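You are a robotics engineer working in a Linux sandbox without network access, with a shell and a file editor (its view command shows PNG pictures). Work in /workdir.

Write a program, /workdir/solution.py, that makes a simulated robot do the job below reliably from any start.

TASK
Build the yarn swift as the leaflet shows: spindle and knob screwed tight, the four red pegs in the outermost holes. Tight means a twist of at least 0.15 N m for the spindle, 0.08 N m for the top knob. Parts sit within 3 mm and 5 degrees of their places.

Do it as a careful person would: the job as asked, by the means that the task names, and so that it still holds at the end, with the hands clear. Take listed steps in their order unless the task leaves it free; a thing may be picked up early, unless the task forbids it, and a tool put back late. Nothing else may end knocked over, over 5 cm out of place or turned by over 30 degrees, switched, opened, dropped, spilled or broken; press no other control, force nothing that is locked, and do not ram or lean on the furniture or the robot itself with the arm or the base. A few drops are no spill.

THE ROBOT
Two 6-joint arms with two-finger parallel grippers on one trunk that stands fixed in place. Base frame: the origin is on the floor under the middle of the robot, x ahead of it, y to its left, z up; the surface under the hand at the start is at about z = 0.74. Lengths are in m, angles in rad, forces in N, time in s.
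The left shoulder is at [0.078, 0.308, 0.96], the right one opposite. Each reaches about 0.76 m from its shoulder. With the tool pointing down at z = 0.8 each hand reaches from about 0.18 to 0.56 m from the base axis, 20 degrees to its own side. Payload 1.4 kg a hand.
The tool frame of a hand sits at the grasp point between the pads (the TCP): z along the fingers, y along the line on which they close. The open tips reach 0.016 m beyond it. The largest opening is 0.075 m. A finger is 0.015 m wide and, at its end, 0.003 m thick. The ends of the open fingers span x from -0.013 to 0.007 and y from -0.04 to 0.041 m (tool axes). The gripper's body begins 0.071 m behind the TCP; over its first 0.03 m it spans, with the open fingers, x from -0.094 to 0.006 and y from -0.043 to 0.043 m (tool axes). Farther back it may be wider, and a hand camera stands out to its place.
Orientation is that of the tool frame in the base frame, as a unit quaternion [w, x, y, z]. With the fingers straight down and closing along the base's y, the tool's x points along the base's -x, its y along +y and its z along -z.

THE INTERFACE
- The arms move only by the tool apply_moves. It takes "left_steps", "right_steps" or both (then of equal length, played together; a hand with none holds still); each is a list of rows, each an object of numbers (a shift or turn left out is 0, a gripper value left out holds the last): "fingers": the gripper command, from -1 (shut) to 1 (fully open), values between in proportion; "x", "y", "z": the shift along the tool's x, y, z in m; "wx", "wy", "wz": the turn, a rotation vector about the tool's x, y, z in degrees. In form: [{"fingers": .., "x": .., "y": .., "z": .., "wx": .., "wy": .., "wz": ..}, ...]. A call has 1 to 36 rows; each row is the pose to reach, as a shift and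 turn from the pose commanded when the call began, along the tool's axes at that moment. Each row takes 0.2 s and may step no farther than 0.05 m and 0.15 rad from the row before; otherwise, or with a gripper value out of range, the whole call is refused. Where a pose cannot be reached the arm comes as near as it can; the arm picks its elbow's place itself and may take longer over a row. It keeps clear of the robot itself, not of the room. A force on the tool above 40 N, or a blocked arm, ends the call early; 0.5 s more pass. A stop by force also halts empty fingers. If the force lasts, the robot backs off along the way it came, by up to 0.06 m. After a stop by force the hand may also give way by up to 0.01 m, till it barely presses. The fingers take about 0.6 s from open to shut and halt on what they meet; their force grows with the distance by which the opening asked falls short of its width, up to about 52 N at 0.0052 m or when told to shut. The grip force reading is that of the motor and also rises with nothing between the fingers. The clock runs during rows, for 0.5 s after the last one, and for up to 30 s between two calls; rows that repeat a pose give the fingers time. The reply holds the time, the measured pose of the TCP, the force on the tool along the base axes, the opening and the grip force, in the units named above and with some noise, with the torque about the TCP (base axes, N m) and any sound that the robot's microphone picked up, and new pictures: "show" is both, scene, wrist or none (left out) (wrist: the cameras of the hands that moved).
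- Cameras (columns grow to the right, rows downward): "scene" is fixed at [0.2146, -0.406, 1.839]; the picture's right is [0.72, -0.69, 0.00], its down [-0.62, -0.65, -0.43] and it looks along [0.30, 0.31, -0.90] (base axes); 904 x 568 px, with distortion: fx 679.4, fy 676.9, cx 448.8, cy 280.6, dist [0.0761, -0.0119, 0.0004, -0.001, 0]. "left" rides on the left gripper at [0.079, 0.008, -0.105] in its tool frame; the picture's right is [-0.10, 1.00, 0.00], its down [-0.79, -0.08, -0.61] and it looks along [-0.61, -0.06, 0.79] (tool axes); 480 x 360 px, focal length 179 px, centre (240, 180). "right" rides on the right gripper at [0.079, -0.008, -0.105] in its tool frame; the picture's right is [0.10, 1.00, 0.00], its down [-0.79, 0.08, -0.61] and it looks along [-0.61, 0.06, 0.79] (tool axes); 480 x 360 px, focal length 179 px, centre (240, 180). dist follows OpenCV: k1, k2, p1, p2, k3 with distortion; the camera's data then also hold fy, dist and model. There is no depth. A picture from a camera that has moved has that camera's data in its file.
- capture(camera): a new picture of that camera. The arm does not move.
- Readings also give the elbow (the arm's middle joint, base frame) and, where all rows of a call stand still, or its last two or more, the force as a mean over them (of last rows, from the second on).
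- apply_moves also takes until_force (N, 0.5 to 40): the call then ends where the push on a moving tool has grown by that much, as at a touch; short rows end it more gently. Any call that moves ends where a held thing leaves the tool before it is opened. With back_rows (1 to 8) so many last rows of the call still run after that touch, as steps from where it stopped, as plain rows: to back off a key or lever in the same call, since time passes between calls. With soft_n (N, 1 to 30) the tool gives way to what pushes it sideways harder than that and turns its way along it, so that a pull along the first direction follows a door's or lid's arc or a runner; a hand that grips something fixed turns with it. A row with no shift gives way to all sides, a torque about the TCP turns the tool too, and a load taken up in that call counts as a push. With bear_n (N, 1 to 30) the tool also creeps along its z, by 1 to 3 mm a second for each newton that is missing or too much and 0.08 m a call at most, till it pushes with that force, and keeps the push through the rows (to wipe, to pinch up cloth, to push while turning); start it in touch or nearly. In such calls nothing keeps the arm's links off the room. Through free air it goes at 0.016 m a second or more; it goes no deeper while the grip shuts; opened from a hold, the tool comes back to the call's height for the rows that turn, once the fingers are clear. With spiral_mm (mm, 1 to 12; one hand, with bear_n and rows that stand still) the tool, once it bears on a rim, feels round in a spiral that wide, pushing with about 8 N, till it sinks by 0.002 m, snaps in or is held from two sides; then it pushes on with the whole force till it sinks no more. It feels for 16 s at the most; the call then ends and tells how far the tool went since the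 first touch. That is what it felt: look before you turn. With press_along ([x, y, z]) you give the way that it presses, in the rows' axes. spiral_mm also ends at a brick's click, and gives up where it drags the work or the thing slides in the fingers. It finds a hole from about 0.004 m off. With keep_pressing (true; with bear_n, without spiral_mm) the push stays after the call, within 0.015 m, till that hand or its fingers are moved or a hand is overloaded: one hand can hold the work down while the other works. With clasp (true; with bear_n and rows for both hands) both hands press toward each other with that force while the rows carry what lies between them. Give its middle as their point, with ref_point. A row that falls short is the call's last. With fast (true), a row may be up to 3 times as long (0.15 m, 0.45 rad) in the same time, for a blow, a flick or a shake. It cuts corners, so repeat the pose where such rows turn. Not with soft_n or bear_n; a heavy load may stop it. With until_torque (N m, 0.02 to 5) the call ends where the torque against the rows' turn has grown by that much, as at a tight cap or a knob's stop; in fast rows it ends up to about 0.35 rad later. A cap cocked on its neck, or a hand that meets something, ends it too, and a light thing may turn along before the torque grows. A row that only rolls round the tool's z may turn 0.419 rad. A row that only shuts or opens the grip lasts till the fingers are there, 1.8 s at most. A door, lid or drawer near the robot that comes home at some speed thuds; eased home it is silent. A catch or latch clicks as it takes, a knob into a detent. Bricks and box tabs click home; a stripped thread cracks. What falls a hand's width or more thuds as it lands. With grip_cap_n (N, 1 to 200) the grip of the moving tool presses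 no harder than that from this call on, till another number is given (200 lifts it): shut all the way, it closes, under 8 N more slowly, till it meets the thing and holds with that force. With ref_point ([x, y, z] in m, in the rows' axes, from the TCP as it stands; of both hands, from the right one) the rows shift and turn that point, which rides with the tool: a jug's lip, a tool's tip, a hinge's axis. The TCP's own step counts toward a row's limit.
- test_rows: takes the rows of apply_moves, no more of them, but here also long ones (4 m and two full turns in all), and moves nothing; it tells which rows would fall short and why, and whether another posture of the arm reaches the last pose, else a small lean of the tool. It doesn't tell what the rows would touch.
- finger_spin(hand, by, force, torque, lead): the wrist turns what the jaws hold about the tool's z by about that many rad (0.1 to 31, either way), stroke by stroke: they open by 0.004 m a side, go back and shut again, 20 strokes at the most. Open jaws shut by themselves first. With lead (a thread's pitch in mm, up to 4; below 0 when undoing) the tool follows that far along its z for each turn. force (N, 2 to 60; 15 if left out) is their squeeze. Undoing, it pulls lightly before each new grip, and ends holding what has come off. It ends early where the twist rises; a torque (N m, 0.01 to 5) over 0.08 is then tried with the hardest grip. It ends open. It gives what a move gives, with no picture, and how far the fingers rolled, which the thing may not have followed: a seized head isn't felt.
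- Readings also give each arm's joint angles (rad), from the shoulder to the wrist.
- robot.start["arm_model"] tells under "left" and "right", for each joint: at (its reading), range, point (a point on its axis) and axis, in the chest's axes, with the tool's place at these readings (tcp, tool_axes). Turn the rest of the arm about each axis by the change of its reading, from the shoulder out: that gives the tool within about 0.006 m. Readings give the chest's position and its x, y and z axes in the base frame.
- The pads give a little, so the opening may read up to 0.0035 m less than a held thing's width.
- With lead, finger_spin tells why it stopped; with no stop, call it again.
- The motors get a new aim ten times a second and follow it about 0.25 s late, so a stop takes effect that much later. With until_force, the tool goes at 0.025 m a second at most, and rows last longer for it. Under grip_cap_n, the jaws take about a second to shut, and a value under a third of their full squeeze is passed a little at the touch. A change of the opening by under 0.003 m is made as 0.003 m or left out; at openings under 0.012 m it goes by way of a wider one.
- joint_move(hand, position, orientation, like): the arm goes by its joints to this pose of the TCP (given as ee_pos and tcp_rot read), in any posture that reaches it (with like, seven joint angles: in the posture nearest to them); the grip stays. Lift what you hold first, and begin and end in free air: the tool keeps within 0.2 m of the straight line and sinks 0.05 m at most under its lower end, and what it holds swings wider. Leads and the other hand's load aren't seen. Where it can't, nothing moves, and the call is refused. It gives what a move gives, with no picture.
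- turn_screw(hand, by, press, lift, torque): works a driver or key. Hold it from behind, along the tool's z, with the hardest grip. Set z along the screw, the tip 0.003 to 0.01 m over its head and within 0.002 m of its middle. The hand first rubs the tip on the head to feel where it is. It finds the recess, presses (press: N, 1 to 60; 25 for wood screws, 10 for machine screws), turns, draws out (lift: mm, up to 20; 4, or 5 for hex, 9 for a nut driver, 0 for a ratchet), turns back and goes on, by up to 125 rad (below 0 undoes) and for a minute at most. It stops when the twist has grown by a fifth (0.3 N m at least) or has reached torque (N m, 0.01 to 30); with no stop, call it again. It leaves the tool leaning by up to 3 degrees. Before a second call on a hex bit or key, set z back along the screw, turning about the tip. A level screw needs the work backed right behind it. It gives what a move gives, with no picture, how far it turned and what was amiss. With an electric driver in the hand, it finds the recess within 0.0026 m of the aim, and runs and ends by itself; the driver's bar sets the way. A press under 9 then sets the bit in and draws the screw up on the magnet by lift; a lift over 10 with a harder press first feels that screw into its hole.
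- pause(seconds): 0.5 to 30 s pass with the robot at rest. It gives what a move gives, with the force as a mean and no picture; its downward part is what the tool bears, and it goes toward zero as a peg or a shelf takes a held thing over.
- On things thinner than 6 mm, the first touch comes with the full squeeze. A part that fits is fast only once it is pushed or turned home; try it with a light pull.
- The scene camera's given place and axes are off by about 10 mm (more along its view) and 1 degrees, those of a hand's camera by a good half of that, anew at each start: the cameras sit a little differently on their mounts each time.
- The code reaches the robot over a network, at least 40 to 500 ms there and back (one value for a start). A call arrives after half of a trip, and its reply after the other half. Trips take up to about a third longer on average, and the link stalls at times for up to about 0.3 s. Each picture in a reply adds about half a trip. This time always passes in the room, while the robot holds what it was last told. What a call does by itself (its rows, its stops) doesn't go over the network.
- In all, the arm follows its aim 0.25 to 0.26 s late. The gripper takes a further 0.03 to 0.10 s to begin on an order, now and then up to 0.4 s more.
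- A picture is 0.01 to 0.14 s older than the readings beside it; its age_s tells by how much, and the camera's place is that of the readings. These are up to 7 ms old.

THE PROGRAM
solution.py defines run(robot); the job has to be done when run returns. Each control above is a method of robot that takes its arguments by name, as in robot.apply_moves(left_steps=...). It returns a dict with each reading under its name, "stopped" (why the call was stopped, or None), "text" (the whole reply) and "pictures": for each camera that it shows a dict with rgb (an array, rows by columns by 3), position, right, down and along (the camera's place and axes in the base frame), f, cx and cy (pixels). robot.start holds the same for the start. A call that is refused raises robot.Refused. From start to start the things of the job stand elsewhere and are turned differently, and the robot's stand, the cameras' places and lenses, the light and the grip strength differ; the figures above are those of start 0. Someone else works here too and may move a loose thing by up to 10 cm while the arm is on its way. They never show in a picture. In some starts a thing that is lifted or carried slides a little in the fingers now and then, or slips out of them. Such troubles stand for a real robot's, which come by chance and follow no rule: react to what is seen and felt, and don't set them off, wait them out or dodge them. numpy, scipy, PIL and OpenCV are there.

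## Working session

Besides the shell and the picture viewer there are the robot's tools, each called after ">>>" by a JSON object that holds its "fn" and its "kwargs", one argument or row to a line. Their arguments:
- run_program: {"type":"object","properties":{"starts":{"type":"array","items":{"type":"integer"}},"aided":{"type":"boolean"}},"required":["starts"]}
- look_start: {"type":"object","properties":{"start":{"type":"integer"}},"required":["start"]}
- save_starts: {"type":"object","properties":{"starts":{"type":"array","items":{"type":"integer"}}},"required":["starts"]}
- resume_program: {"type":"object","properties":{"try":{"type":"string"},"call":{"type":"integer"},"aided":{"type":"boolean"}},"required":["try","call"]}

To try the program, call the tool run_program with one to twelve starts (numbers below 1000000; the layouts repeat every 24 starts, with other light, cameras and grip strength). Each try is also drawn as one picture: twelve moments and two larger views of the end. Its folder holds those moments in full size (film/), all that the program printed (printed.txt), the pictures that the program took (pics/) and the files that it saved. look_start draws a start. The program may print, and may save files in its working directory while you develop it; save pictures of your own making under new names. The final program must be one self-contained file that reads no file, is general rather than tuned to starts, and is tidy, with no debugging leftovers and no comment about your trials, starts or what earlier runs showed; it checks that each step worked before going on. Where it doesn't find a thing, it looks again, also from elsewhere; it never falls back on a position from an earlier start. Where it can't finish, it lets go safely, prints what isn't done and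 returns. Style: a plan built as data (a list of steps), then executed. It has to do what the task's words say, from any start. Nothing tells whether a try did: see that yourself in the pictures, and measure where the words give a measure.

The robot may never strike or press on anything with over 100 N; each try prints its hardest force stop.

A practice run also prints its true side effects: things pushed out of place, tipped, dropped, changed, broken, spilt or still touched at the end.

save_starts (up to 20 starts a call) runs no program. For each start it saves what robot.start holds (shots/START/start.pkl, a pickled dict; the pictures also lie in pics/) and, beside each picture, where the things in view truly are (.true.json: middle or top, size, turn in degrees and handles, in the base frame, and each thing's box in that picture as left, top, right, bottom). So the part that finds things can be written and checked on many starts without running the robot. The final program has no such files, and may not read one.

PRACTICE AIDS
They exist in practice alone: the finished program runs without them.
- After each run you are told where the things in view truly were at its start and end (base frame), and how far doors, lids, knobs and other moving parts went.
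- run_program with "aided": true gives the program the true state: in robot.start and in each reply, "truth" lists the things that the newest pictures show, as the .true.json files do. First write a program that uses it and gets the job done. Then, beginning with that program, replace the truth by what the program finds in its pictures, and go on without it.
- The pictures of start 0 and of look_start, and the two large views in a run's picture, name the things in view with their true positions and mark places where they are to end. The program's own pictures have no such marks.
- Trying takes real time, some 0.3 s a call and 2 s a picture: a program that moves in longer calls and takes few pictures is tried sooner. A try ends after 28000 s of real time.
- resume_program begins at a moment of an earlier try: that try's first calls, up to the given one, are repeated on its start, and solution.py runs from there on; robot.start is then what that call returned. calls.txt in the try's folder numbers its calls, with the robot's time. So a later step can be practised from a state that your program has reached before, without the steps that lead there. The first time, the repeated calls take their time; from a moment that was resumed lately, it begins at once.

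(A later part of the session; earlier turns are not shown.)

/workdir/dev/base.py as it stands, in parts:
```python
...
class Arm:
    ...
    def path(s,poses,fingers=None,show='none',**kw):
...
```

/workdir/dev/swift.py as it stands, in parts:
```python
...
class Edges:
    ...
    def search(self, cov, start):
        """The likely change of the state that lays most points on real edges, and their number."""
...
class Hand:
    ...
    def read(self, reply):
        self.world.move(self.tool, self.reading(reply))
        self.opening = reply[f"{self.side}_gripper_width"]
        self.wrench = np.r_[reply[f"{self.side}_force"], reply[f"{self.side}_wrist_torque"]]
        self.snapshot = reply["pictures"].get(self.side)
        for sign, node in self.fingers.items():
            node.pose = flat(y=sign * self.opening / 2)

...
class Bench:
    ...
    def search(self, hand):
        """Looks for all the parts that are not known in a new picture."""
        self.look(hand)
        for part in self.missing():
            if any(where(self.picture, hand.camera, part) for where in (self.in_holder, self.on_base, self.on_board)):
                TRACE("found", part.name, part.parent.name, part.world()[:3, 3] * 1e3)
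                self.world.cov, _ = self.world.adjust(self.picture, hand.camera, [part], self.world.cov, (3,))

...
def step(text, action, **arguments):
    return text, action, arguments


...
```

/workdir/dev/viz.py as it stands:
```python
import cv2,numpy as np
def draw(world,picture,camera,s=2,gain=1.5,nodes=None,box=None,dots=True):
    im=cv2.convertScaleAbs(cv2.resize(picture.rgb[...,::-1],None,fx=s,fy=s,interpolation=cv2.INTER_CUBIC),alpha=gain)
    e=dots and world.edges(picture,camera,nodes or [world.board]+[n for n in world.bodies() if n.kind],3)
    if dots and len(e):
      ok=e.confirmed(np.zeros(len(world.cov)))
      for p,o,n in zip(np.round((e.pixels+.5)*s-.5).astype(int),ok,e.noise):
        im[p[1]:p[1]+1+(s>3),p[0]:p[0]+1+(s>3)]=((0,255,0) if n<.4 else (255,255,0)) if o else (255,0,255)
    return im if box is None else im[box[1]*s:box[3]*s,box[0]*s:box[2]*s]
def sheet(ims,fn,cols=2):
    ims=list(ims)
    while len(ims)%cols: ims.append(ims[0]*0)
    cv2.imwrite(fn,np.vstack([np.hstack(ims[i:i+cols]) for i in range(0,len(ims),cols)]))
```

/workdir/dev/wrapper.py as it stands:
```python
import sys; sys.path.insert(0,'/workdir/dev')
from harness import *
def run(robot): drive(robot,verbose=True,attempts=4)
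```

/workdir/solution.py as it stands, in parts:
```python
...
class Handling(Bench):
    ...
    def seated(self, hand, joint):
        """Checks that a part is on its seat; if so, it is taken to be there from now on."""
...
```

View /workdir/tmp/w.png

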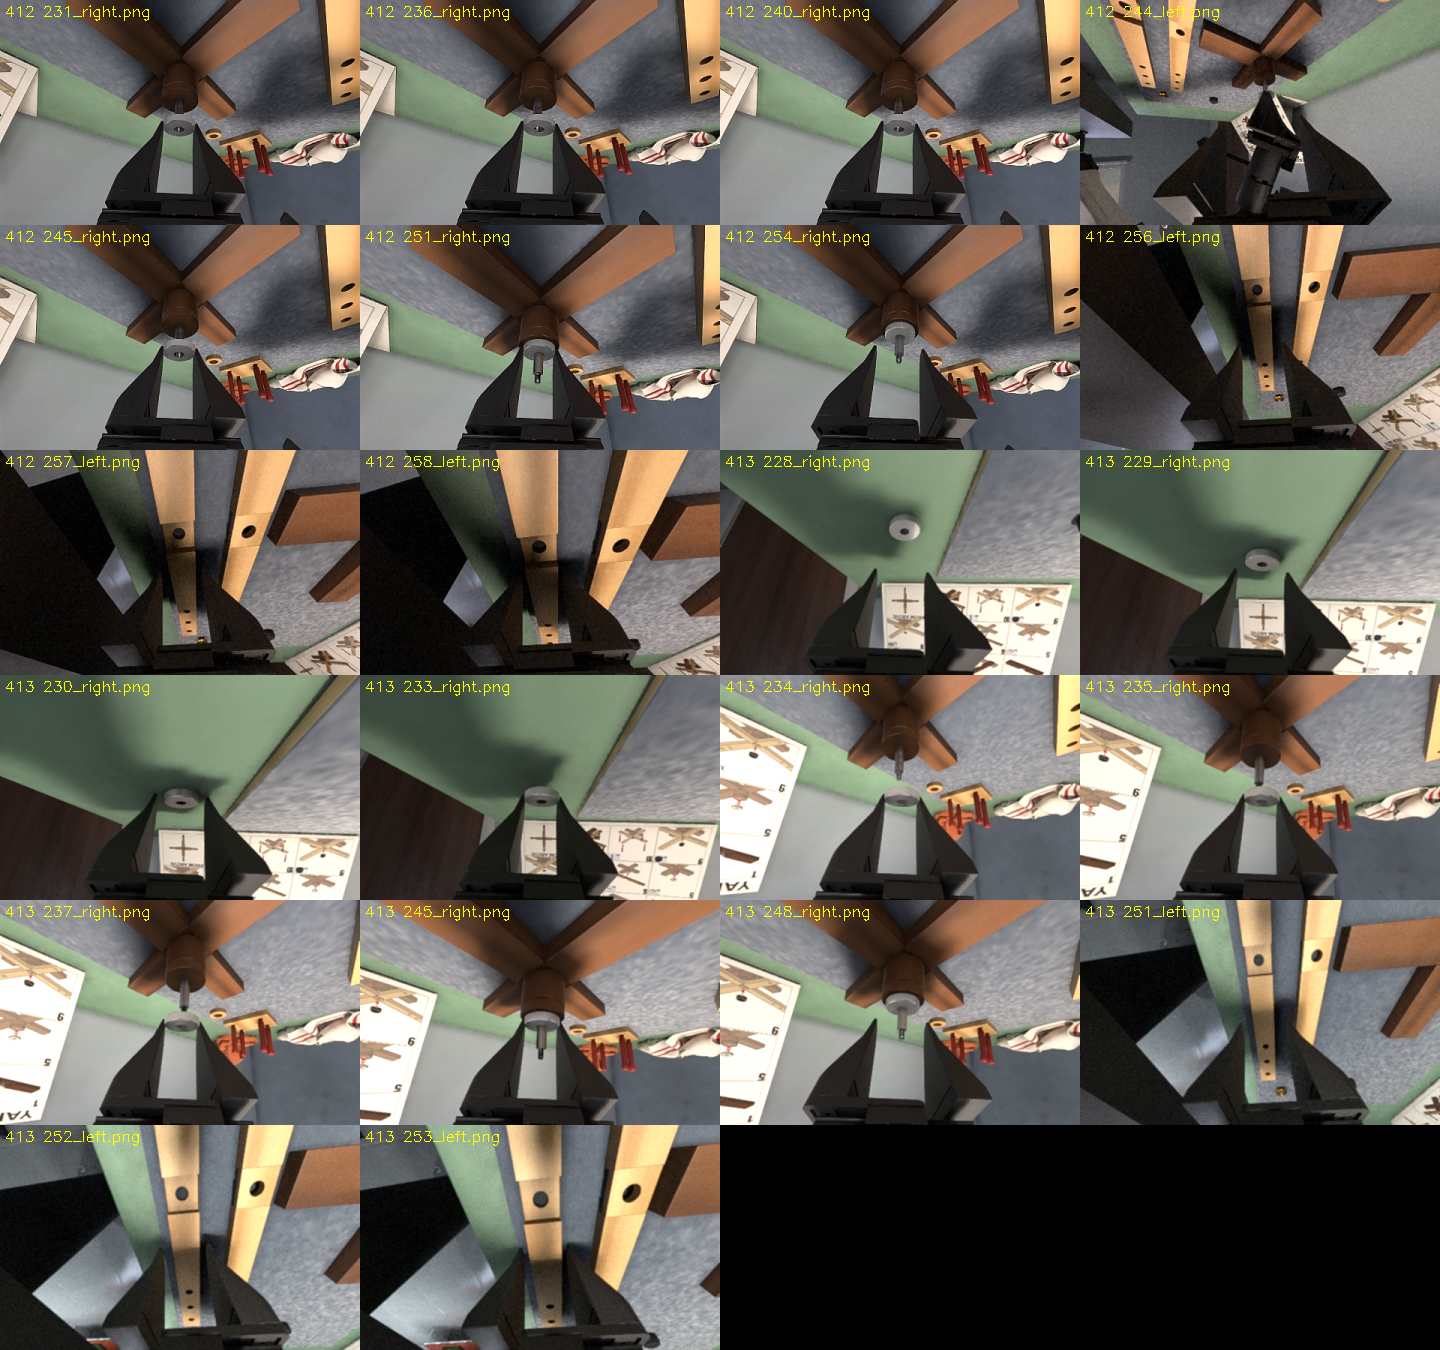

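```bash
cd /workdir && python3 - <<'P'
import sys,glob,cv2;sys.path.insert(0,'dev')
from viz import sheet
ims=[]
for s,lo,hi in ((412,258,290),(413,253,290)):
    fs=[f for f in sorted(glob.glob(f'runs/072_start{s}/pics/*.png'),key=lambda f:int(f.split('/')[-1].split('_')[0])) if lo<=int(f.split('/')[-1].split('_')[0])<=hi]
    for f in fs[:8]:
        im=cv2.resize(cv2.convertScaleAbs(cv2.imread(f)[0:300],alpha=1.5),None,fx=.75,fy=.75,interpolation=cv2.INTER_AREA)
        cv2.putText(im,f'{s} '+f.split('/')[-1],(4,16),0,.5,(0,255,255),1);ims.append(im)
sheet(ims,'tmp/w.png',4)
P
```

```text
(no output)
```

View /workdir/tmp/w.png

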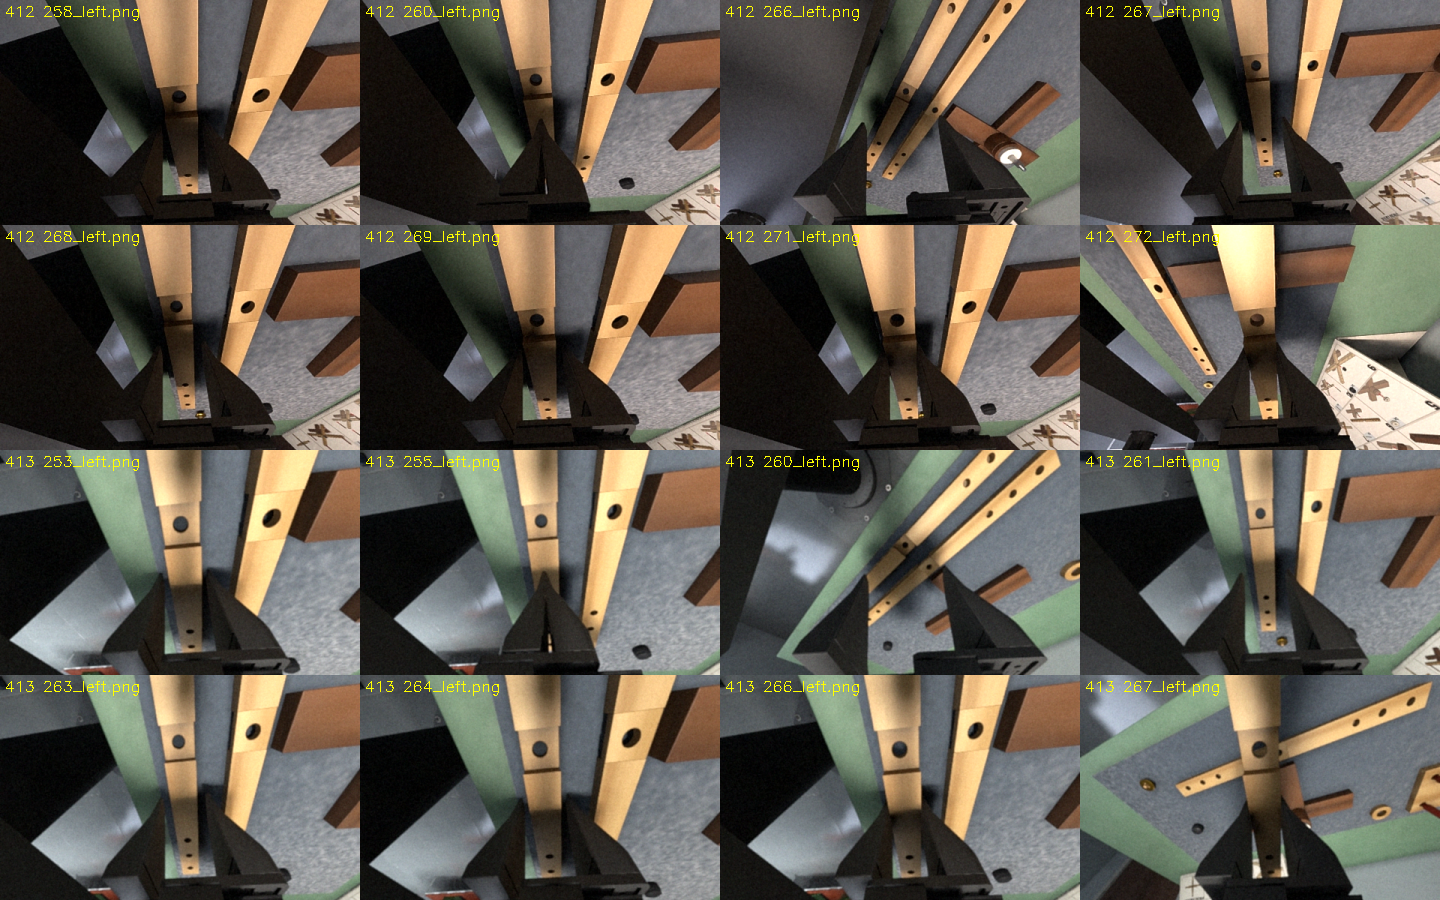

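```bash
cd /workdir && python3 - <<'P'
import glob,pickle,re,os
for d in sorted(glob.glob('runs/*_start*')):
    f=d+'/trace.txt'
    if not os.path.exists(f): continue
    t=open(f).read()
    for m in re.finditer(r'left the tool',t):
        pre=t[:m.start()];step=re.findall(r'\n== (\d+ [^@]*)',pre)
        post=t[m.end():m.end()+400]
        w=re.search(r'!! .*',post)
        print(d[5:],step[-1] if step else '', 'DROPPED' in pre[-600:], '|',(w.group(0)[:170] if w else ''))
P
```

```text
043_start52 1 lay the cross foot into the studded foot  False | !! 1 @17 the cross foot is not where it was in fit>bring>take>glide>follow>send [([437, -274, 758], 1.0, 0)]
059_start165 14 put peg 1 into an outermost hole  False | !! 14 @444 the peg 1 is not where it was in peg>fit>bring>place>travel>follow>send [([574, 220, 755], -177.0, 90)]
059_start170 6 put the lower arm on  False | !! 6 @193 the lower arm is not where it was in mount>fit>bring>place>travel>follow>send [([278, 50, 757], -90.0, 0)]
060_start168 6 put the lower arm on  False | !! 6 @228 the lower arm is not where it was in mount>fit>bring>take>glide>follow>send [([289, -7, 757], -89.0, 0)]
```

```bash
cd /workdir
cp dev/wrapper.py solution.py; python3 -c "
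import random
random.seed(5)
print([24*random.randrange(100,40000)+k for k in range(0,24,2)])
print([24*random.randrange(100,40000)+k for k in range(1,24,2)])"
```

```text
[404160, 566306, 836068, 48006, 734768, 394114, 83964, 249110, 180472, 587178, 740180, 390238]
[601273, 857643, 162773, 905119, 394569, 23027, 343285, 644367, 442001, 288787, 614949, 253439]
```

>>> {"fn": "run_program", "kwargs": {
  "starts": [404160,566306,836068,48006,734768,394114,83964,249110,180472,587178,740180,390238],
  "aided": true
}}

```text
start 404160: the program ran to its end; ended at 1414 s after 542 calls; force stops 0; side effects: none; picture: runs/073_start404160/film.png
truly, at the start (base frame, m): studded foot middle [0.495, -0.001, 0.763], turned -89.0 degrees; cross foot middle [0.493, -0.336, 0.758], turned 1.0 degrees; wooden collar middle [0.575, -0.199, 0.768], turned -89.0 degrees; bearing ring middle [0.549, -0.259, 0.752], turned 30.0 degrees; lower arm middle [0.288, -0.006, 0.757], turned -89.0 degrees; upper arm middle [0.348, -0.005, 0.757], turned -89.0 degrees; brass washer middle [0.322, -0.276, 0.758], turned -89.0 degrees; skein peg middle [0.562, 0.326, 0.796], turned -89.0 degrees; skein peg middle [0.492, 0.324, 0.796], turned -89.0 degrees; skein peg middle [0.563, 0.271, 0.796], turned -89.0 degrees; skein peg middle [0.493, 0.269, 0.796], turned -89.0 degrees; spindle middle [0.565, 0.191, 0.788], turned -89.0 degrees; top knob middle [0.466, -0.257, 0.757], turned -89.0 degrees; tea towel middle [0.402, 0.501, 0.76], its own corners [[0.445, 0.488, 0.741], [0.481, 0.608, 0.742], [0.404, 0.588, 0.742], [0.287, 0.444, 0.741]], 24% lying open; work board middle [0.44, -0.003, 0.752], turned -89.0 degrees
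truly, at the end (base frame, m): studded foot middle [0.403, 0.114, 0.764], turned -91.0 degrees; cross foot middle [0.404, 0.114, 0.758], turned -1.0 degrees; wooden collar middle [0.404, 0.114, 0.788], turned -72.0 degrees; lower arm middle [0.403, 0.115, 0.825], turned -90.0 degrees; upper arm middle [0.403, 0.115, 0.825], turned -2.0 degrees; brass washer middle [0.403, 0.115, 0.836], turned -52.0 degrees; skein peg middle [0.404, 0.305, 0.868], turned -91.0 degrees; skein peg middle [0.213, 0.122, 0.868], turned -142.0 degrees; skein peg middle [0.593, 0.107, 0.868], turned -112.0 degrees; top knob middle [0.403, 0.114, 0.848], turned -54.0 degrees; tea towel middle [0.402, 0.501, 0.76], its own corners [[0.445, 0.488, 0.741], [0.481, 0.608, 0.742], [0.404, 0.588, 0.742], [0.287, 0.444, 0.741]], 24% lying open
DONE
0@10/38s 1@33/90s 2@56/139s 3@173/485s 4@195/540s 5@214/581s 6@230/622s 7@254/703s 8@263/733s 9@276/765s 10@288/862s 11@310/920s 12@403/1303s 13@411/1331s 14@443/1425s 15@476/1515s 16@493/1557s 17@515/1605s 18@532/1644s 19@534/1650s 20@536/1655s 21@537/1659s 22@538/1661s

start 566306: the program ran to its end; ended at 1101 s after 477 calls; force stops 0; side effects: none; picture: runs/073_start566306/film.png
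truly, at the start (base frame, m): studded foot middle [0.485, 0.05, 0.763], turned -90.0 degrees; cross foot middle [0.475, -0.285, 0.758], turned 0.0 degrees; wooden collar middle [0.588, -0.089, 0.768], turned 11.0 degrees; bearing ring middle [0.453, -0.37, 0.744], turned -128.0 degrees; lower arm middle [0.278, 0.05, 0.757], turned -90.0 degrees; upper arm middle [0.338, 0.05, 0.757], turned -90.0 degrees; brass washer middle [0.305, -0.22, 0.758], turned -90.0 degrees; skein peg middle [0.56, 0.375, 0.796], turned -90.0 degrees; skein peg middle [0.49, 0.375, 0.796], turned -90.0 degrees; skein peg middle [0.56, 0.32, 0.796], turned -90.0 degrees; skein peg middle [0.49, 0.32, 0.796], turned -90.0 degrees; spindle middle [0.56, 0.24, 0.788], turned -90.0 degrees; top knob middle [0.45, -0.205, 0.757], turned -90.0 degrees; tea towel middle [0.402, 0.551, 0.76], its own corners [[0.445, 0.538, 0.741], [0.481, 0.658, 0.742], [0.404, 0.638, 0.742], [0.287, 0.494, 0.741]], 24% lying open; work board middle [0.43, 0.05, 0.752], turned -90.0 degrees; swift leaflet middle [0.741, -0.279, 0.873], turned -89.0 degrees
truly, at the end (base frame, m): studded foot middle [0.407, 0.117, 0.764], turned -93.0 degrees; cross foot middle [0.408, 0.116, 0.758], turned -3.0 degrees; wooden collar middle [0.407, 0.117, 0.788], turned 27.0 degrees; lower arm middle [0.407, 0.118, 0.825], turned -92.0 degrees; upper arm middle [0.407, 0.118, 0.825], turned -4.0 degrees; brass washer middle [0.407, 0.117, 0.836], turned -76.0 degrees; skein peg middle [0.413, 0.307, 0.868], turned -103.0 degrees; skein peg middle [0.596, 0.106, 0.868], turned -113.0 degrees; skein peg middle [0.401, -0.072, 0.868], turned -142.0 degrees; top knob middle [0.407, 0.117, 0.848], turned -55.0 degrees;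 tea towel middle [0.402, 0.551, 0.76], its own corners [[0.445, 0.538, 0.741], [0.481, 0.658, 0.742], [0.404, 0.638, 0.742], [0.287, 0.494, 0.741]], 24% lying open
DONE
0@11/44s 1@27/71s 2@46/105s 3@142/356s 4@162/396s 5@183/437s 6@201/480s 7@222/546s 8@230/567s 9@245/607s 10@257/687s 11@275/726s 12@367/1082s 13@375/1103s 14@392/1150s 15@411/1200s 16@433/1251s 17@450/1300s 18@467/1346s 19@469/1352s 20@471/1359s 21@472/1362s 22@473/1364s

start 836068: the program ran to its end; ended at 1135 s after 484 calls; force stops 0; side effects: none; picture: runs/073_start836068/film.png
truly, at the start (base frame, m): studded foot middle [0.442, 0.061, 0.763], turned -89.0 degrees; cross foot middle [0.438, -0.274, 0.758], turned 1.0 degrees; wooden collar middle [0.532, -0.084, 0.768], turned 81.0 degrees; bearing ring middle [0.53, -0.359, 0.744], turned -66.0 degrees; lower arm middle [0.235, 0.057, 0.757], turned -89.0 degrees; upper arm middle [0.295, 0.058, 0.757], turned -89.0 degrees; brass washer middle [0.266, -0.212, 0.758], turned -89.0 degrees; skein peg middle [0.511, 0.387, 0.796], turned -89.0 degrees; skein peg middle [0.441, 0.386, 0.796], turned -89.0 degrees; skein peg middle [0.512, 0.332, 0.796], turned -89.0 degrees; skein peg middle [0.442, 0.331, 0.796], turned -89.0 degrees; spindle middle [0.513, 0.252, 0.788], turned -89.0 degrees; top knob middle [0.411, -0.195, 0.757], turned -89.0 degrees; tea towel middle [0.352, 0.551, 0.76], its own corners [[0.395, 0.538, 0.741], [0.431, 0.658, 0.742], [0.354, 0.638, 0.742], [0.237, 0.494, 0.741]], 24% lying open; work board middle [0.387, 0.06, 0.752], turned -89.0 degrees; swift leaflet middle [0.695, -0.29, 0.873], turned -90.0 degrees
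truly, at the end (base frame, m): studded foot middle [0.4, 0.123, 0.764], turned -89.0 degrees; cross foot middle [0.4, 0.123, 0.758], turned 1.0 degrees; wooden collar middle [0.4, 0.123, 0.788], turned 101.0 degrees; lower arm middle [0.4, 0.124, 0.825], turned -88.0 degrees; upper arm middle [0.4, 0.123, 0.825], turned 2.0 degrees; brass washer middle [0.4, 0.123, 0.836], turned -100.0 degrees; skein peg middle [0.393, 0.314, 0.868], turned -98.0 degrees; skein peg middle [0.211, 0.116, 0.868], turned -149.0 degrees; skein peg middle [0.59, 0.13, 0.868], turned -108.0 degrees; skein peg middle [0.407, -0.066, 0.868], turned -137.0 degrees; top knob middle [0.4, 0.123, 0.848], turned -55.0 degrees; tea towel middle [0.352, 0.551, 0.76], its own corners [[0.395, 0.538, 0.741], [0.431, 0.658, 0.742], [0.354, 0.638, 0.742], [0.237, 0.494, 0.741]], 24% lying open; orange t-shirt middle [0.646, 0.558, 0.773], its own corners (two of the hem, then the upper outer ends) [[0.689, 0.543, 0.741], [0.635, 0.538, 0.741], [0.547, 0.539, 0.741], [0.691, 0.61, 0.741]], the middle of its top edge [0.616, 0.56, 0.797], 19% lying open
DONE
0@15/58s 1@38/103s 2@62/146s 3@156/392s 4@177/435s 5@197/479s 6@212/509s 7@233/572s 8@241/590s 9@255/624s 10@267/703s 11@289/759s 12@382/1113s 13@390/1135s 14@411/1181s 15@434/1237s 16@454/1289s 17@474/1340s 18@474/1340s 19@476/1344s 20@478/1351s 21@479/1354s 22@480/1356s

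start 48006: the program ran to its end; ended at 1089 s after 464 calls; force stops 0; side effects: none; picture: runs/073_start48006/film.png
truly, at the start (base frame, m): studded foot middle [0.494, 0.16, 0.763], turned -92.0 degrees; cross foot middle [0.407, -0.198, 0.758], turned -11.0 degrees; wooden collar middle [0.576, -0.023, 0.768], turned -33.0 degrees; bearing ring middle [0.549, -0.108, 0.752], turned -92.0 degrees; lower arm middle [0.287, 0.167, 0.757], turned -92.0 degrees; upper arm middle [0.347, 0.165, 0.757], turned -92.0 degrees; brass washer middle [0.304, -0.104, 0.758], turned -92.0 degrees; skein peg middle [0.58, 0.482, 0.796], turned -92.0 degrees; skein peg middle [0.51, 0.484, 0.796], turned -92.0 degrees; skein peg middle [0.578, 0.427, 0.796], turned -92.0 degrees; skein peg middle [0.508, 0.429, 0.796], turned -92.0 degrees; spindle middle [0.575, 0.347, 0.788], turned -92.0 degrees; top knob middle [0.45, -0.094, 0.757], turned -92.0 degrees; tea towel middle [0.402, 0.651, 0.76], its own corners [[0.445, 0.638, 0.741], [0.481, 0.758, 0.742], [0.404, 0.738, 0.742], [0.287, 0.594, 0.741]], 24% lying open; work board middle [0.439, 0.161, 0.752], turned -92.0 degrees
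truly, at the end (base frame, m): studded foot middle [0.404, 0.116, 0.764], turned -93.0 degrees; cross foot middle [0.404, 0.116, 0.758], turned -2.0 degrees; wooden collar middle [0.404, 0.116, 0.788], turned -24.0 degrees; lower arm middle [0.404, 0.116, 0.825], turned -93.0 degrees; upper arm middle [0.404, 0.116, 0.825], turned -2.0 degrees; brass washer middle [0.404, 0.116, 0.836], turned -66.0 degrees; skein peg middle [0.415, 0.306, 0.868], turned -111.0 degrees; skein peg middle [0.214, 0.123, 0.868], turned -159.0 degrees; skein peg middle [0.594, 0.108, 0.868], turned -132.0 degrees; skein peg middle [0.393, -0.074, 0.868], turned -164.0 degrees; top knob middle [0.404, 0.116, 0.848], turned -173.0 degrees; tea towel middle [0.402, 0.651, 0.76], its own corners [[0.445, 0.638, 0.741], [0.481, 0.758, 0.742], [0.404, 0.738, 0.742], [0.287, 0.594, 0.741]], 24% lying open; work board middle [0.439, 0.162, 0.752], turned -92.0 degrees
!! 9 @234 the washer is not where it was in fit>bring>place>seated>sight>expect [([403, 116, 839], -64.0, 13)]
DONE
0@11/37s 1@25/63s 2@43/93s 3@137/357s 4@158/397s 5@175/431s 6@194/478s 7@214/535s 8@222/562s 9@240/594s 10@251/673s 11@277/736s 12@371/1129s 13@371/1129s 14@388/1177s 15@407/1225s 16@425/1272s 17@454/1359s 18@454/1359s 19@456/1363s 20@458/1372s 21@459/1375s 22@460/1377s

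start 734768: the program ran to its end; ended at 1284 s after 576 calls; force stops 0; side effects: none; picture: runs/073_start734768/film.png
truly, at the start (base frame, m): studded foot middle [0.485, 0.0, 0.763], turned -90.0 degrees; cross foot middle [0.475, -0.335, 0.758], turned 0.0 degrees; wooden collar middle [0.555, -0.152, 0.768], turned -46.0 degrees; bearing ring middle [0.55, -0.265, 0.752], turned -90.0 degrees; lower arm middle [0.278, 0.0, 0.757], turned -90.0 degrees; upper arm middle [0.338, 0.0, 0.757], turned -90.0 degrees; brass washer middle [0.305, -0.27, 0.758], turned -90.0 degrees; skein peg middle [0.56, 0.325, 0.796], turned -90.0 degrees; skein peg middle [0.49, 0.325, 0.796], turned -90.0 degrees; skein peg middle [0.56, 0.27, 0.796], turned -90.0 degrees; skein peg middle [0.49, 0.27, 0.796], turned -90.0 degrees; spindle middle [0.56, 0.19, 0.788], turned -90.0 degrees; top knob middle [0.45, -0.255, 0.757], turned -90.0 degrees; tea towel middle [0.402, 0.501, 0.76], its own corners [[0.445, 0.488, 0.741], [0.481, 0.608, 0.742], [0.404, 0.588, 0.742], [0.287, 0.444, 0.741]], 24% lying open; work board middle [0.43, 0.0, 0.752], turned -90.0 degrees; swift leaflet middle [0.737, -0.325, 0.873], turned -90.0 degrees
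truly, at the end (base frame, m): studded foot middle [0.416, 0.123, 0.764], turned 144.0 degrees; cross foot middle [0.417, 0.123, 0.758], turned -126.0 degrees; wooden collar middle [0.417, 0.123, 0.788], turned -31.0 degrees; lower arm middle [0.416, 0.124, 0.825], turned -125.0 degrees; upper arm middle [0.416, 0.124, 0.825], turned 143.0 degrees; brass washer middle [0.416, 0.123, 0.836], turned -110.0 degrees; skein peg middle [0.526, 0.279, 0.868], turned -125.0 degrees; skein peg middle [0.264, 0.238, 0.868], turned -178.0 degrees; skein peg middle [0.569, 0.01, 0.868], turned -137.0 degrees; skein peg middle [0.307, -0.032, 0.868], turned -164.0 degrees; top knob middle [0.416, 0.123, 0.848], turned -56.0 degrees; tea towel middle [0.402, 0.501, 0.76], its own corners [[0.445, 0.488, 0.741], [0.481, 0.608, 0.742], [0.404, 0.588, 0.742], [0.287, 0.444, 0.741]], 24% lying open
!! 3 @153 the studded foot is not where it was in screw>sight>expect [([473, -3, 764], -121.0, 0)]
!! 3 @183 the studded foot is not where it was in screw>sight>expect [([471, -3, 764], -174.0, 0)]
!! 3 @209 the studded foot is not where it was in screw>sight>expect [([470, -3, 764], 154.0, 0)]
DONE
0@14/51s 1@32/90s 2@51/126s 3@240/562s 4@260/599s 5@280/635s 6@294/661s 7@317/722s 8@326/748s 9@342/789s 10@354/882s 11@373/929s 12@464/1266s 13@473/1296s 14@491/1339s 15@508/1386s 16@526/1434s 17@547/1483s 18@564/1531s 19@566/1537s 20@568/1542s 21@570/1548s 22@572/1553s

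start 394114: the program ran to its end; ended at 1382 s after 508 calls; force stops 0; side effects: none; picture: runs/073_start394114/film.png
truly, at the start (base frame, m): studded foot middle [0.491, 0.0, 0.763], turned -90.0 degrees; cross foot middle [0.481, -0.335, 0.758], turned 0.0 degrees; wooden collar middle [0.577, -0.099, 0.768], turned -174.0 degrees; bearing ring middle [0.44, -0.422, 0.744], turned -174.0 degrees; lower arm middle [0.284, 0.001, 0.757], turned -90.0 degrees; upper arm middle [0.344, 0.001, 0.757], turned -90.0 degrees; brass washer middle [0.311, -0.269, 0.758], turned -90.0 degrees; skein peg middle [0.567, 0.325, 0.796], turned -90.0 degrees; skein peg middle [0.497, 0.325, 0.796], turned -90.0 degrees; skein peg middle [0.567, 0.27, 0.796], turned -90.0 degrees; skein peg middle [0.497, 0.27, 0.796], turned -90.0 degrees; spindle middle [0.567, 0.19, 0.788], turned -90.0 degrees; top knob middle [0.456, -0.255, 0.757], turned -90.0 degrees; tea towel middle [0.402, 0.501, 0.76], its own corners [[0.445, 0.488, 0.741], [0.481, 0.608, 0.742], [0.404, 0.588, 0.742], [0.287, 0.444, 0.741]], 24% lying open; work board middle [0.436, 0.0, 0.752], turned -90.0 degrees
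truly, at the end (base frame, m): studded foot middle [0.422, 0.118, 0.764], turned -94.0 degrees; cross foot middle [0.422, 0.119, 0.758], turned -3.0 degrees; wooden collar middle [0.422, 0.119, 0.788], turned -159.0 degrees; lower arm middle [0.422, 0.119, 0.825], turned -93.0 degrees; upper arm middle [0.422, 0.119, 0.825], turned 176.0 degrees; brass washer middle [0.421, 0.119, 0.836], turned -60.0 degrees; skein peg middle [0.43, 0.309, 0.868], turned -93.0 degrees; skein peg middle [0.232, 0.133, 0.868], turned -144.0 degrees; skein peg middle [0.611, 0.105, 0.868], turned -114.0 degrees; top knob middle [0.422, 0.118, 0.848], turned -62.0 degrees; tea towel middle [0.402, 0.501, 0.76], its own corners [[0.445, 0.488, 0.741], [0.481, 0.608, 0.742], [0.404, 0.588, 0.742], [0.287, 0.444, 0.741]], 24% lying open
!! 1 @18 the cross foot is not where it was in fit>bring>take>reach>sight>expect [([405, -324, 758], -1.0, 0)]
DONE
0@15/54s 1@45/134s 2@65/174s 3@167/465s 4@187/507s 5@202/537s 6@225/595s 7@245/647s 8@254/670s 9@268/715s 10@283/839s 11@302/896s 12@395/1274s 13@404/1308s 14@425/1364s 15@443/1419s 16@462/1470s 17@481/1515s 18@498/1557s 19@500/1562s 20@502/1568s 21@503/1570s 22@504/1573s

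start 83964: the program ran to its end; ended at 1232 s after 502 calls; force stops 0; side effects: none; picture: runs/073_start83964/film.png
truly, at the start (base frame, m): studded foot middle [0.435, 0.05, 0.763], turned -90.0 degrees; cross foot middle [0.36, -0.28, 0.758], turned -3.0 degrees; wooden collar middle [0.539, -0.093, 0.768], turned -89.0 degrees; bearing ring middle [0.38, -0.388, 0.744], turned -175.0 degrees; lower arm middle [0.228, 0.05, 0.757], turned -90.0 degrees; upper arm middle [0.288, 0.05, 0.757], turned -90.0 degrees; brass washer middle [0.255, -0.22, 0.758], turned -90.0 degrees; skein peg middle [0.51, 0.375, 0.796], turned -90.0 degrees; skein peg middle [0.44, 0.375, 0.796], turned -90.0 degrees; skein peg middle [0.51, 0.32, 0.796], turned -90.0 degrees; skein peg middle [0.44, 0.32, 0.796], turned -90.0 degrees; spindle middle [0.51, 0.24, 0.788], turned -90.0 degrees; top knob middle [0.4, -0.205, 0.757], turned -90.0 degrees; tea towel middle [0.352, 0.551, 0.76], its own corners [[0.395, 0.538, 0.741], [0.431, 0.658, 0.742], [0.354, 0.638, 0.742], [0.237, 0.494, 0.741]], 24% lying open; work board middle [0.38, 0.05, 0.752], turned -90.0 degrees; swift leaflet middle [0.69, -0.283, 0.873], turned -92.0 degrees
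truly, at the end (base frame, m): studded foot middle [0.396, 0.117, 0.764], turned -91.0 degrees; cross foot middle [0.396, 0.117, 0.758], turned -1.0 degrees; wooden collar middle [0.396, 0.117, 0.788], turned -69.0 degrees; lower arm middle [0.396, 0.118, 0.825], turned -89.0 degrees; upper arm middle [0.396, 0.117, 0.825], turned 1.0 degrees; brass washer middle [0.396, 0.117, 0.836], turned -103.0 degrees; skein peg middle [0.393, 0.308, 0.868], turned -100.0 degrees; skein peg middle [0.206, 0.114, 0.868], turned -150.0 degrees; skein peg middle [0.586, 0.12, 0.868], turned -109.0 degrees; skein peg middle [0.398, -0.072, 0.868], turned -139.0 degrees; top knob middle [0.396, 0.117, 0.848], turned -61.0 degrees; tea towel middle [0.352, 0.551, 0.76], its own corners [[0.395, 0.538, 0.741], [0.431, 0.658, 0.742], [0.354, 0.638, 0.742], [0.237, 0.494, 0.741]], 24% lying open; orange t-shirt middle [0.646, 0.558, 0.773], its own corners (two of the hem, then the upper outer ends) [[0.689, 0.543, 0.741], [0.635, 0.538, 0.741], [0.547, 0.539, 0.741], [0.691, 0.61, 0.741]], the middle of its top edge [0.616, 0.56, 0.797], 19% lying open
!! 1 @18 the cross foot is not where it was in fit>bring>take>reach>sight>expect [([419, -264, 758], -2.0, 0)]
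DONE
0@15/55s 1@41/106s 2@60/143s 3@153/404s 4@177/453s 5@207/540s 6@224/575s 7@252/661s 8@261/681s 9@274/710s 10@285/806s 11@304/851s 12@396/1222s 13@404/1247s 14@433/1320s 15@452/1374s 16@475/1443s 17@492/1487s 18@492/1487s 19@494/1491s 20@496/1498s 21@497/1503s 22@498/1506s

start 249110: the program ran to its end; ended at 1133 s after 503 calls; force stops 0; side effects: none; picture: runs/073_start249110/film.png
truly, at the start (base frame, m): studded foot middle [0.435, 0.16, 0.763], turned -90.0 degrees; cross foot middle [0.424, -0.175, 0.758], turned 0.0 degrees; wooden collar middle [0.501, -0.017, 0.768], turned 33.0 degrees; bearing ring middle [0.347, -0.257, 0.744], turned 179.0 degrees; lower arm middle [0.228, 0.161, 0.757], turned -90.0 degrees; upper arm middle [0.288, 0.161, 0.757], turned -90.0 degrees; brass washer middle [0.254, -0.109, 0.758], turned -90.0 degrees; skein peg middle [0.512, 0.485, 0.796], turned -90.0 degrees; skein peg middle [0.442, 0.485, 0.796], turned -90.0 degrees; skein peg middle [0.511, 0.43, 0.796], turned -90.0 degrees; skein peg middle [0.441, 0.43, 0.796], turned -90.0 degrees; spindle middle [0.511, 0.35, 0.788], turned -90.0 degrees; top knob middle [0.399, -0.095, 0.757], turned -90.0 degrees; work board middle [0.38, 0.16, 0.752], turned -90.0 degrees
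truly, at the end (base frame, m): studded foot middle [0.395, 0.122, 0.764], turned -91.0 degrees; cross foot middle [0.395, 0.122, 0.758], turned 0.0 degrees; wooden collar middle [0.395, 0.122, 0.788], turned 42.0 degrees; lower arm middle [0.395, 0.122, 0.825], turned -90.0 degrees; upper arm middle [0.395, 0.122, 0.825], turned 1.0 degrees; brass washer middle [0.395, 0.122, 0.836], turned -59.0 degrees; skein peg middle [0.395, 0.312, 0.868], turned -110.0 degrees; skein peg middle [0.205, 0.12, 0.868], turned -169.0 degrees; skein peg middle [0.584, 0.124, 0.868], turned -129.0 degrees; skein peg middle [0.395, -0.069, 0.868], turned -160.0 degrees; top knob middle [0.395, 0.122, 0.848], turned -51.0 degrees; tea towel middle [0.352, 0.651, 0.76], its own corners [[0.395, 0.638, 0.741], [0.431, 0.758, 0.742], [0.354, 0.738, 0.742], [0.237, 0.594, 0.741]], 24% lying open; work board middle [0.38, 0.161, 0.752], turned -90.0 degrees
DONE
0@11/35s 1@41/99s 2@59/131s 3@155/387s 4@186/460s 5@208/516s 6@229/572s 7@246/615s 8@255/641s 9@268/672s 10@278/770s 11@312/869s 12@400/1219s 13@416/1274s 14@434/1319s 15@456/1373s 16@476/1430s 17@493/1485s 18@493/1485s 19@495/1489s 20@497/1495s 21@498/1497s 22@499/1499s

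start 180472: the program ran to its end; ended at 1194 s after 506 calls; force stops 0; side effects: none; picture: runs/073_start180472/film.png
truly, at the start (base frame, m): studded foot middle [0.485, 0.1, 0.763], turned -90.0 degrees; cross foot middle [0.475, -0.235, 0.758], turned 0.0 degrees; wooden collar middle [0.58, -0.085, 0.768], turned 26.0 degrees; bearing ring middle [0.559, -0.149, 0.752], turned -157.0 degrees; lower arm middle [0.278, 0.1, 0.757], turned -90.0 degrees; upper arm middle [0.338, 0.1, 0.757], turned -90.0 degrees; brass washer middle [0.305, -0.17, 0.758], turned -90.0 degrees; skein peg middle [0.56, 0.425, 0.796], turned -90.0 degrees; skein peg middle [0.49, 0.425, 0.796], turned -90.0 degrees; skein peg middle [0.56, 0.37, 0.796], turned -90.0 degrees; skein peg middle [0.49, 0.37, 0.796], turned -90.0 degrees; spindle middle [0.56, 0.29, 0.788], turned -90.0 degrees; top knob middle [0.45, -0.155, 0.757], turned -90.0 degrees; tea towel middle [0.402, 0.601, 0.76], its own corners [[0.445, 0.588, 0.741], [0.481, 0.708, 0.742], [0.404, 0.688, 0.742], [0.287, 0.544, 0.741]], 24% lying open; work board middle [0.43, 0.1, 0.752], turned -90.0 degrees; swift leaflet middle [0.725, -0.228, 0.873], turned -91.0 degrees
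truly, at the end (base frame, m): studded foot middle [0.407, 0.129, 0.764], turned -94.0 degrees; cross foot middle [0.407, 0.129, 0.758], turned -3.0 degrees; wooden collar middle [0.407, 0.129, 0.788], turned 52.0 degrees; lower arm middle [0.407, 0.129, 0.825], turned 88.0 degrees; upper arm middle [0.407, 0.129, 0.825], turned -3.0 degrees; brass washer middle [0.407, 0.129, 0.836], turned -57.0 degrees; skein peg middle [0.414, 0.319, 0.868], turned -102.0 degrees; skein peg middle [0.218, 0.14, 0.868], turned -152.0 degrees; skein peg middle [0.597, 0.118, 0.868], turned -124.0 degrees; skein peg middle [0.4, -0.061, 0.868], turned -144.0 degrees; top knob middle [0.407, 0.129, 0.848], turned -69.0 degrees; tea towel middle [0.402, 0.601, 0.76], its own corners [[0.445, 0.588, 0.741], [0.481, 0.708, 0.742], [0.404, 0.688, 0.742], [0.287, 0.544, 0.741]], 24% lying open; work board middle [0.43, 0.1, 0.752], turned -90.0 degrees
DONE
0@11/34s 1@34/78s 2@53/114s 3@150/383s 4@180/446s 5@211/532s 6@241/608s 7@265/682s 8@273/705s 9@288/746s 10@299/832s 11@319/886s 12@412/1230s 13@412/1230s 14@429/1276s 15@449/1331s 16@465/1375s 17@487/1435s 18@496/1459s 19@498/1466s 20@500/1472s 21@501/1474s 22@502/1476s

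start 587178: the program ran to its end; ended at 1202 s after 514 calls; force stops 0; side effects: none; picture: runs/073_start587178/film.png
truly, at the start (base frame, m): studded foot middle [0.442, 0.006, 0.763], turned -90.0 degrees; cross foot middle [0.433, -0.329, 0.758], turned 0.0 degrees; wooden collar middle [0.51, -0.18, 0.768], turned 151.0 degrees; bearing ring middle [0.508, -0.259, 0.752], turned -90.0 degrees; lower arm middle [0.235, 0.005, 0.757], turned -90.0 degrees; upper arm middle [0.295, 0.005, 0.757], turned -90.0 degrees; brass washer middle [0.263, -0.265, 0.758], turned -90.0 degrees; skein peg middle [0.516, 0.331, 0.796], turned -90.0 degrees; skein peg middle [0.446, 0.331, 0.796], turned -90.0 degrees; skein peg middle [0.516, 0.276, 0.796], turned -90.0 degrees; skein peg middle [0.446, 0.276, 0.796], turned -90.0 degrees; spindle middle [0.516, 0.196, 0.788], turned -90.0 degrees; top knob middle [0.408, -0.249, 0.757], turned -90.0 degrees; tea towel middle [0.352, 0.501, 0.76], its own corners [[0.395, 0.488, 0.741], [0.431, 0.608, 0.742], [0.354, 0.588, 0.742], [0.237, 0.444, 0.741]], 24% lying open; work board middle [0.387, 0.005, 0.752], turned -90.0 degrees; swift leaflet middle [0.69, -0.333, 0.873], turned -88.0 degrees
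truly, at the end (base frame, m): studded foot middle [0.401, 0.123, 0.764], turned -93.0 degrees; cross foot middle [0.401, 0.123, 0.758], turned -2.0 degrees; wooden collar middle [0.401, 0.123, 0.788], turned 169.0 degrees; lower arm middle [0.401, 0.123, 0.825], turned -92.0 degrees; upper arm middle [0.401, 0.123, 0.825], turned -4.0 degrees; brass washer middle [0.401, 0.123, 0.836], turned -110.0 degrees; skein peg middle [0.409, 0.313, 0.868], turned -115.0 degrees; skein peg middle [0.591, 0.109, 0.868], turned -115.0 degrees; top knob middle [0.401, 0.123, 0.848], turned -56.0 degrees; tea towel middle [0.352, 0.501, 0.76], its own corners [[0.395, 0.488, 0.741], [0.431, 0.608, 0.742], [0.354, 0.588, 0.742], [0.237, 0.444, 0.741]], 24% lying open; orange t-shirt middle [0.646, 0.508, 0.773], its own corners (two of the hem, then the upper outer ends) [[0.689, 0.493, 0.741], [0.635, 0.488, 0.741], [0.547, 0.489, 0.741], [0.691, 0.56, 0.741]], the middle of its top edge [0.616, 0.51, 0.797], 19% lying open
DONE
0@15/54s 1@42/122s 2@61/156s 3@159/418s 4@189/511s 5@209/549s 6@232/602s 7@263/691s 8@272/718s 9@285/746s 10@297/836s 11@316/881s 12@405/1211s 13@413/1234s 14@429/1272s 15@447/1319s 16@470/1373s 17@487/1417s 18@504/1458s 19@506/1465s 20@508/1471s 21@509/1475s 22@510/1477s

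start 740180: the program ran to its end; ended at 1084 s after 478 calls; force stops 0; side effects: none; picture: runs/073_start740180/film.png
truly, at the start (base frame, m): studded foot middle [0.491, -0.036, 0.763], turned -91.0 degrees; cross foot middle [0.473, -0.37, 0.758], turned -1.0 degrees; wooden collar middle [0.577, -0.219, 0.768], turned -84.0 degrees; bearing ring middle [0.477, -0.464, 0.744], turned 49.0 degrees; lower arm middle [0.285, -0.03, 0.757], turned -91.0 degrees; upper arm middle [0.345, -0.032, 0.757], turned -91.0 degrees; brass washer middle [0.305, -0.301, 0.758], turned -91.0 degrees; skein peg middle [0.575, 0.287, 0.796], turned -91.0 degrees; skein peg middle [0.505, 0.289, 0.796], turned -91.0 degrees; skein peg middle [0.573, 0.232, 0.796], turned -91.0 degrees; skein peg middle [0.503, 0.234, 0.796], turned -91.0 degrees; spindle middle [0.571, 0.152, 0.788], turned -91.0 degrees; top knob middle [0.45, -0.29, 0.757], turned -91.0 degrees; tea towel middle [0.402, 0.451, 0.76], its own corners [[0.445, 0.438, 0.741], [0.481, 0.558, 0.742], [0.404, 0.538, 0.742], [0.287, 0.394, 0.741]], 24% lying open; work board middle [0.436, -0.034, 0.752], turned -91.0 degrees
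truly, at the end (base frame, m): studded foot middle [0.39, 0.087, 0.764], turned -93.0 degrees; cross foot middle [0.39, 0.087, 0.758], turned -2.0 degrees; wooden collar middle [0.39, 0.087, 0.788], turned -66.0 degrees; lower arm middle [0.39, 0.086, 0.825], turned -93.0 degrees; upper arm middle [0.39, 0.086, 0.825], turned 177.0 degrees; brass washer middle [0.39, 0.086, 0.836], turned -57.0 degrees; skein peg middle [0.398, 0.276, 0.868], turned -93.0 degrees; skein peg middle [0.2, 0.095, 0.868], turned -141.0 degrees; skein peg middle [0.579, 0.077, 0.868], turned -102.0 degrees; skein peg middle [0.382, -0.103, 0.868], turned -130.0 degrees; top knob middle [0.39, 0.087, 0.848], turned -57.0 degrees; tea towel middle [0.402, 0.451, 0.76], its own corners [[0.445, 0.438, 0.741], [0.481, 0.558, 0.742], [0.404, 0.538, 0.742], [0.287, 0.394, 0.741]], 24% lying open
DONE
0@10/33s 1@39/102s 2@57/134s 3@154/378s 4@179/424s 5@201/475s 6@226/528s 7@244/577s 8@252/601s 9@265/633s 10@276/704s 11@295/741s 12@385/1087s 13@394/1113s 14@412/1152s 15@430/1191s 16@449/1239s 17@468/1286s 18@468/1286s 19@470/1290s 20@472/1297s 21@473/1300s 22@474/1302s

start 390238: the program ran to its end; ended at 1204 s after 509 calls; force stops 0; side effects: none; picture: runs/073_start390238/film.png
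truly, at the start (base frame, m): studded foot middle [0.487, 0.058, 0.763], turned -91.0 degrees; cross foot middle [0.471, -0.277, 0.758], turned -1.0 degrees; wooden collar middle [0.576, -0.129, 0.768], turned -58.0 degrees; bearing ring middle [0.535, -0.366, 0.744], turned -29.0 degrees; lower arm middle [0.28, 0.062, 0.757], turned -91.0 degrees; upper arm middle [0.34, 0.061, 0.757], turned -91.0 degrees; brass washer middle [0.302, -0.209, 0.758], turned -91.0 degrees; skein peg middle [0.568, 0.382, 0.796], turned -91.0 degrees; skein peg middle [0.498, 0.383, 0.796], turned -91.0 degrees; skein peg middle [0.567, 0.327, 0.796], turned -91.0 degrees; skein peg middle [0.497, 0.328, 0.796], turned -91.0 degrees; spindle middle [0.565, 0.247, 0.788], turned -91.0 degrees; top knob middle [0.447, -0.196, 0.757], turned -91.0 degrees; tea towel middle [0.402, 0.551, 0.76], its own corners [[0.445, 0.538, 0.741], [0.481, 0.658, 0.742], [0.404, 0.638, 0.742], [0.287, 0.494, 0.741]], 24% lying open; work board middle [0.432, 0.059, 0.752], turned -91.0 degrees
truly, at the end (base frame, m): studded foot middle [0.408, 0.125, 0.764], turned -107.0 degrees; cross foot middle [0.409, 0.125, 0.758], turned -16.0 degrees; wooden collar middle [0.408, 0.125, 0.788], turned -46.0 degrees; lower arm middle [0.409, 0.126, 0.825], turned 73.0 degrees; upper arm middle [0.409, 0.126, 0.825], turned -19.0 degrees; brass washer middle [0.409, 0.126, 0.836], turned -98.0 degrees; skein peg middle [0.464, 0.308, 0.868], turned -117.0 degrees; skein peg middle [0.229, 0.188, 0.868], turned -169.0 degrees; skein peg middle [0.589, 0.064, 0.868], turned -119.0 degrees; top knob middle [0.408, 0.125, 0.848], turned -68.0 degrees; tea towel middle [0.402, 0.551, 0.76], its own corners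 [[0.445, 0.538, 0.741], [0.481, 0.658, 0.742], [0.404, 0.638, 0.742], [0.287, 0.494, 0.741]], 24% lying open
!! 9 @260 the washer does not sit right in fit>bring>place [([416, 96, 839], -82.0, 15)]
!! 9 @269 the fingers did not close on the washer in fit>bring>take>shut [([417, 99, 840], -78.0, 13)]
DONE
0@10/34s 1@25/58s 2@45/93s 3@140/356s 4@171/416s 5@195/477s 6@217/541s 7@236/595s 8@244/617s 9@273/680s 10@284/763s 11@306/818s 12@400/1173s 13@408/1190s 14@425/1232s 15@445/1283s 16@464/1334s 17@482/1384s 18@499/1440s 19@501/1449s 20@503/1457s 21@504/1460s 22@505/1462s
```

```bash
cd /workdir && awk '/^== 3 /,/^== 4 /' runs/073_start734768/trace.txt | sed 's/   look/ look/' | tr '\n' ' ' | sed 's/  */ /g' | cut -c1-7000
```

```text
== 3 screw the spindle tight @51 t=126 look[53] 0.91 spindle 166 0.68 look[54] 0.92 spindle 192 0.72 look[55] 0.91 spindle 235 0.71 196:0.04; look[62] 0.80 studded foot 570 0.78 spindle 238 0.60 392:0.00; look[69] 0.79 studded foot 554 0.77 spindle 230 0.58 588:0.09; look[75] 0.81 studded foot 550 0.80 spindle 232 0.62 784:0.05; look[81] 0.77 studded foot 559 0.73 spindle 236 0.54 980:0.03; look[87] 0.78 studded foot 556 0.76 spindle 231 0.55 1176:0.06; look[94] 0.79 studded foot 554 0.77 spindle 230 0.54 1372:0.02; look[100] 0.78 studded foot 553 0.76 spindle 232 0.56 1568:0.06; look[107] 0.80 studded foot 553 0.80 spindle 233 0.66 1764:0.05; look[113] 0.79 studded foot 557 0.78 spindle 228 0.61 1960:0.05; look[119] 0.83 studded foot 561 0.80 spindle 233 0.64 2093:0.07; 2100:0.11; 2107:0.10; 2114:0.09; 2121:0.11; 2128:0.10; 2135:0.12; 2142:0.12; 2149:0.10; 2156:0.07; look[135] 0.81 studded foot 562 0.79 spindle 232 0.60 2163:0.04; 2170:0.13; 2177:0.12; 2184:0.20; 2191:0.22; 2198:0.14; 2205:0.21; 2212:0.34; 2219:0.29; 2226:0.20; 2233:0.23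; 2240:0.24; 2247:0.35; look[153] 0.25 studded foot 527 0.09 spindle 192 0.26 !! 3 @153 the studded foot is not where it was in screw>sight>expect [([473, -3, 764], -121.0, 0)] == 3 screw the spindle tight @153 t=405 look[157] 0.97 found studded foot board [43.2, -4.0, 0.0]; look[158] 0.94 spindle 141 0.73 look[159] 0.94 spindle 181 0.81 look[160] 0.84 spindle 258 0.65 2254:0.25; 2261:0.27; 2268:0.17; 2275:0.07; 2282:0.22; 2289:0.37; 2296:0.28; 2303:0.17; 2310:0.18; 2317:0.22; 2324:0.23; 2331:0.28; 2338:0.29; 2345:0.22; 2352:0.30; 2359:0.29; 2366:0.34; look[183] 0.63 studded foot 565 0.30 spindle 239 0.71 !! 3 @183 the studded foot is not where it was in screw>sight>expect [([471, -3, 764], -174.0, 0)] == 3 screw the spindle tight @183 t=465 STRAYED upper arm; look[187] 0.98 found studded foot board [41.0, -4.1, 0.0]; look[188] 0.93 spindle 161 0.78 look[189] 0.94 spindle 181 0.76 look[190] 0.90 spindle 258 0.75 2373:0.19; 2380:0.17; 2387:0.08; 2394:0.25; 2401:0.24; 2408:0.28; 2415:0.18; 2422:0.11; 2429:0.26; 2436:0.26; 2443:0.27; 2450:0.27; 2457:0.35; 2464:0.36; look[209] 0.42 studded foot 586 0.23 spindle 231 0.55 !! 3 @209 the studded foot is not where it was in screw>sight>expect [([470, -3, 764], 154.0, 0)] == 3 screw the spindle tight @209 t=512 look[213] 0.98 found studded foot board [40.4, -3.9, 0.0]; look[214] 0.95 spindle 160 0.84 look[215] 0.95 spindle 181 0.85 look[216] 0.86 spindle 258 0.66 2471:0.20; 2478:0.31; 2485:0.18; 2492:0.08; 2499:0.26; 2506:0.30; 2513:0.21; 2520:0.14; 2527:0.26; 2534:0.39; 2541:0.31; 2548:0.25; 2555:0.20; 2562:0.34; look[237] 0.83 studded foot 549 0.77 spindle 237 0.55 look[240] 0.94 studded foot 414 0.90 spindle 175 0.79 left [-0.3, 0.2, 2.0, 17.5, 4.1, -0.0] 175 0.79; truth [([468, -3, 808], 86.0, 0)] foot [([468, -3, 764], 147.0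, 0)] studd [1, -1, -1] spind [1, -1, 0] == 4 put the collar on @240 t=562 
```

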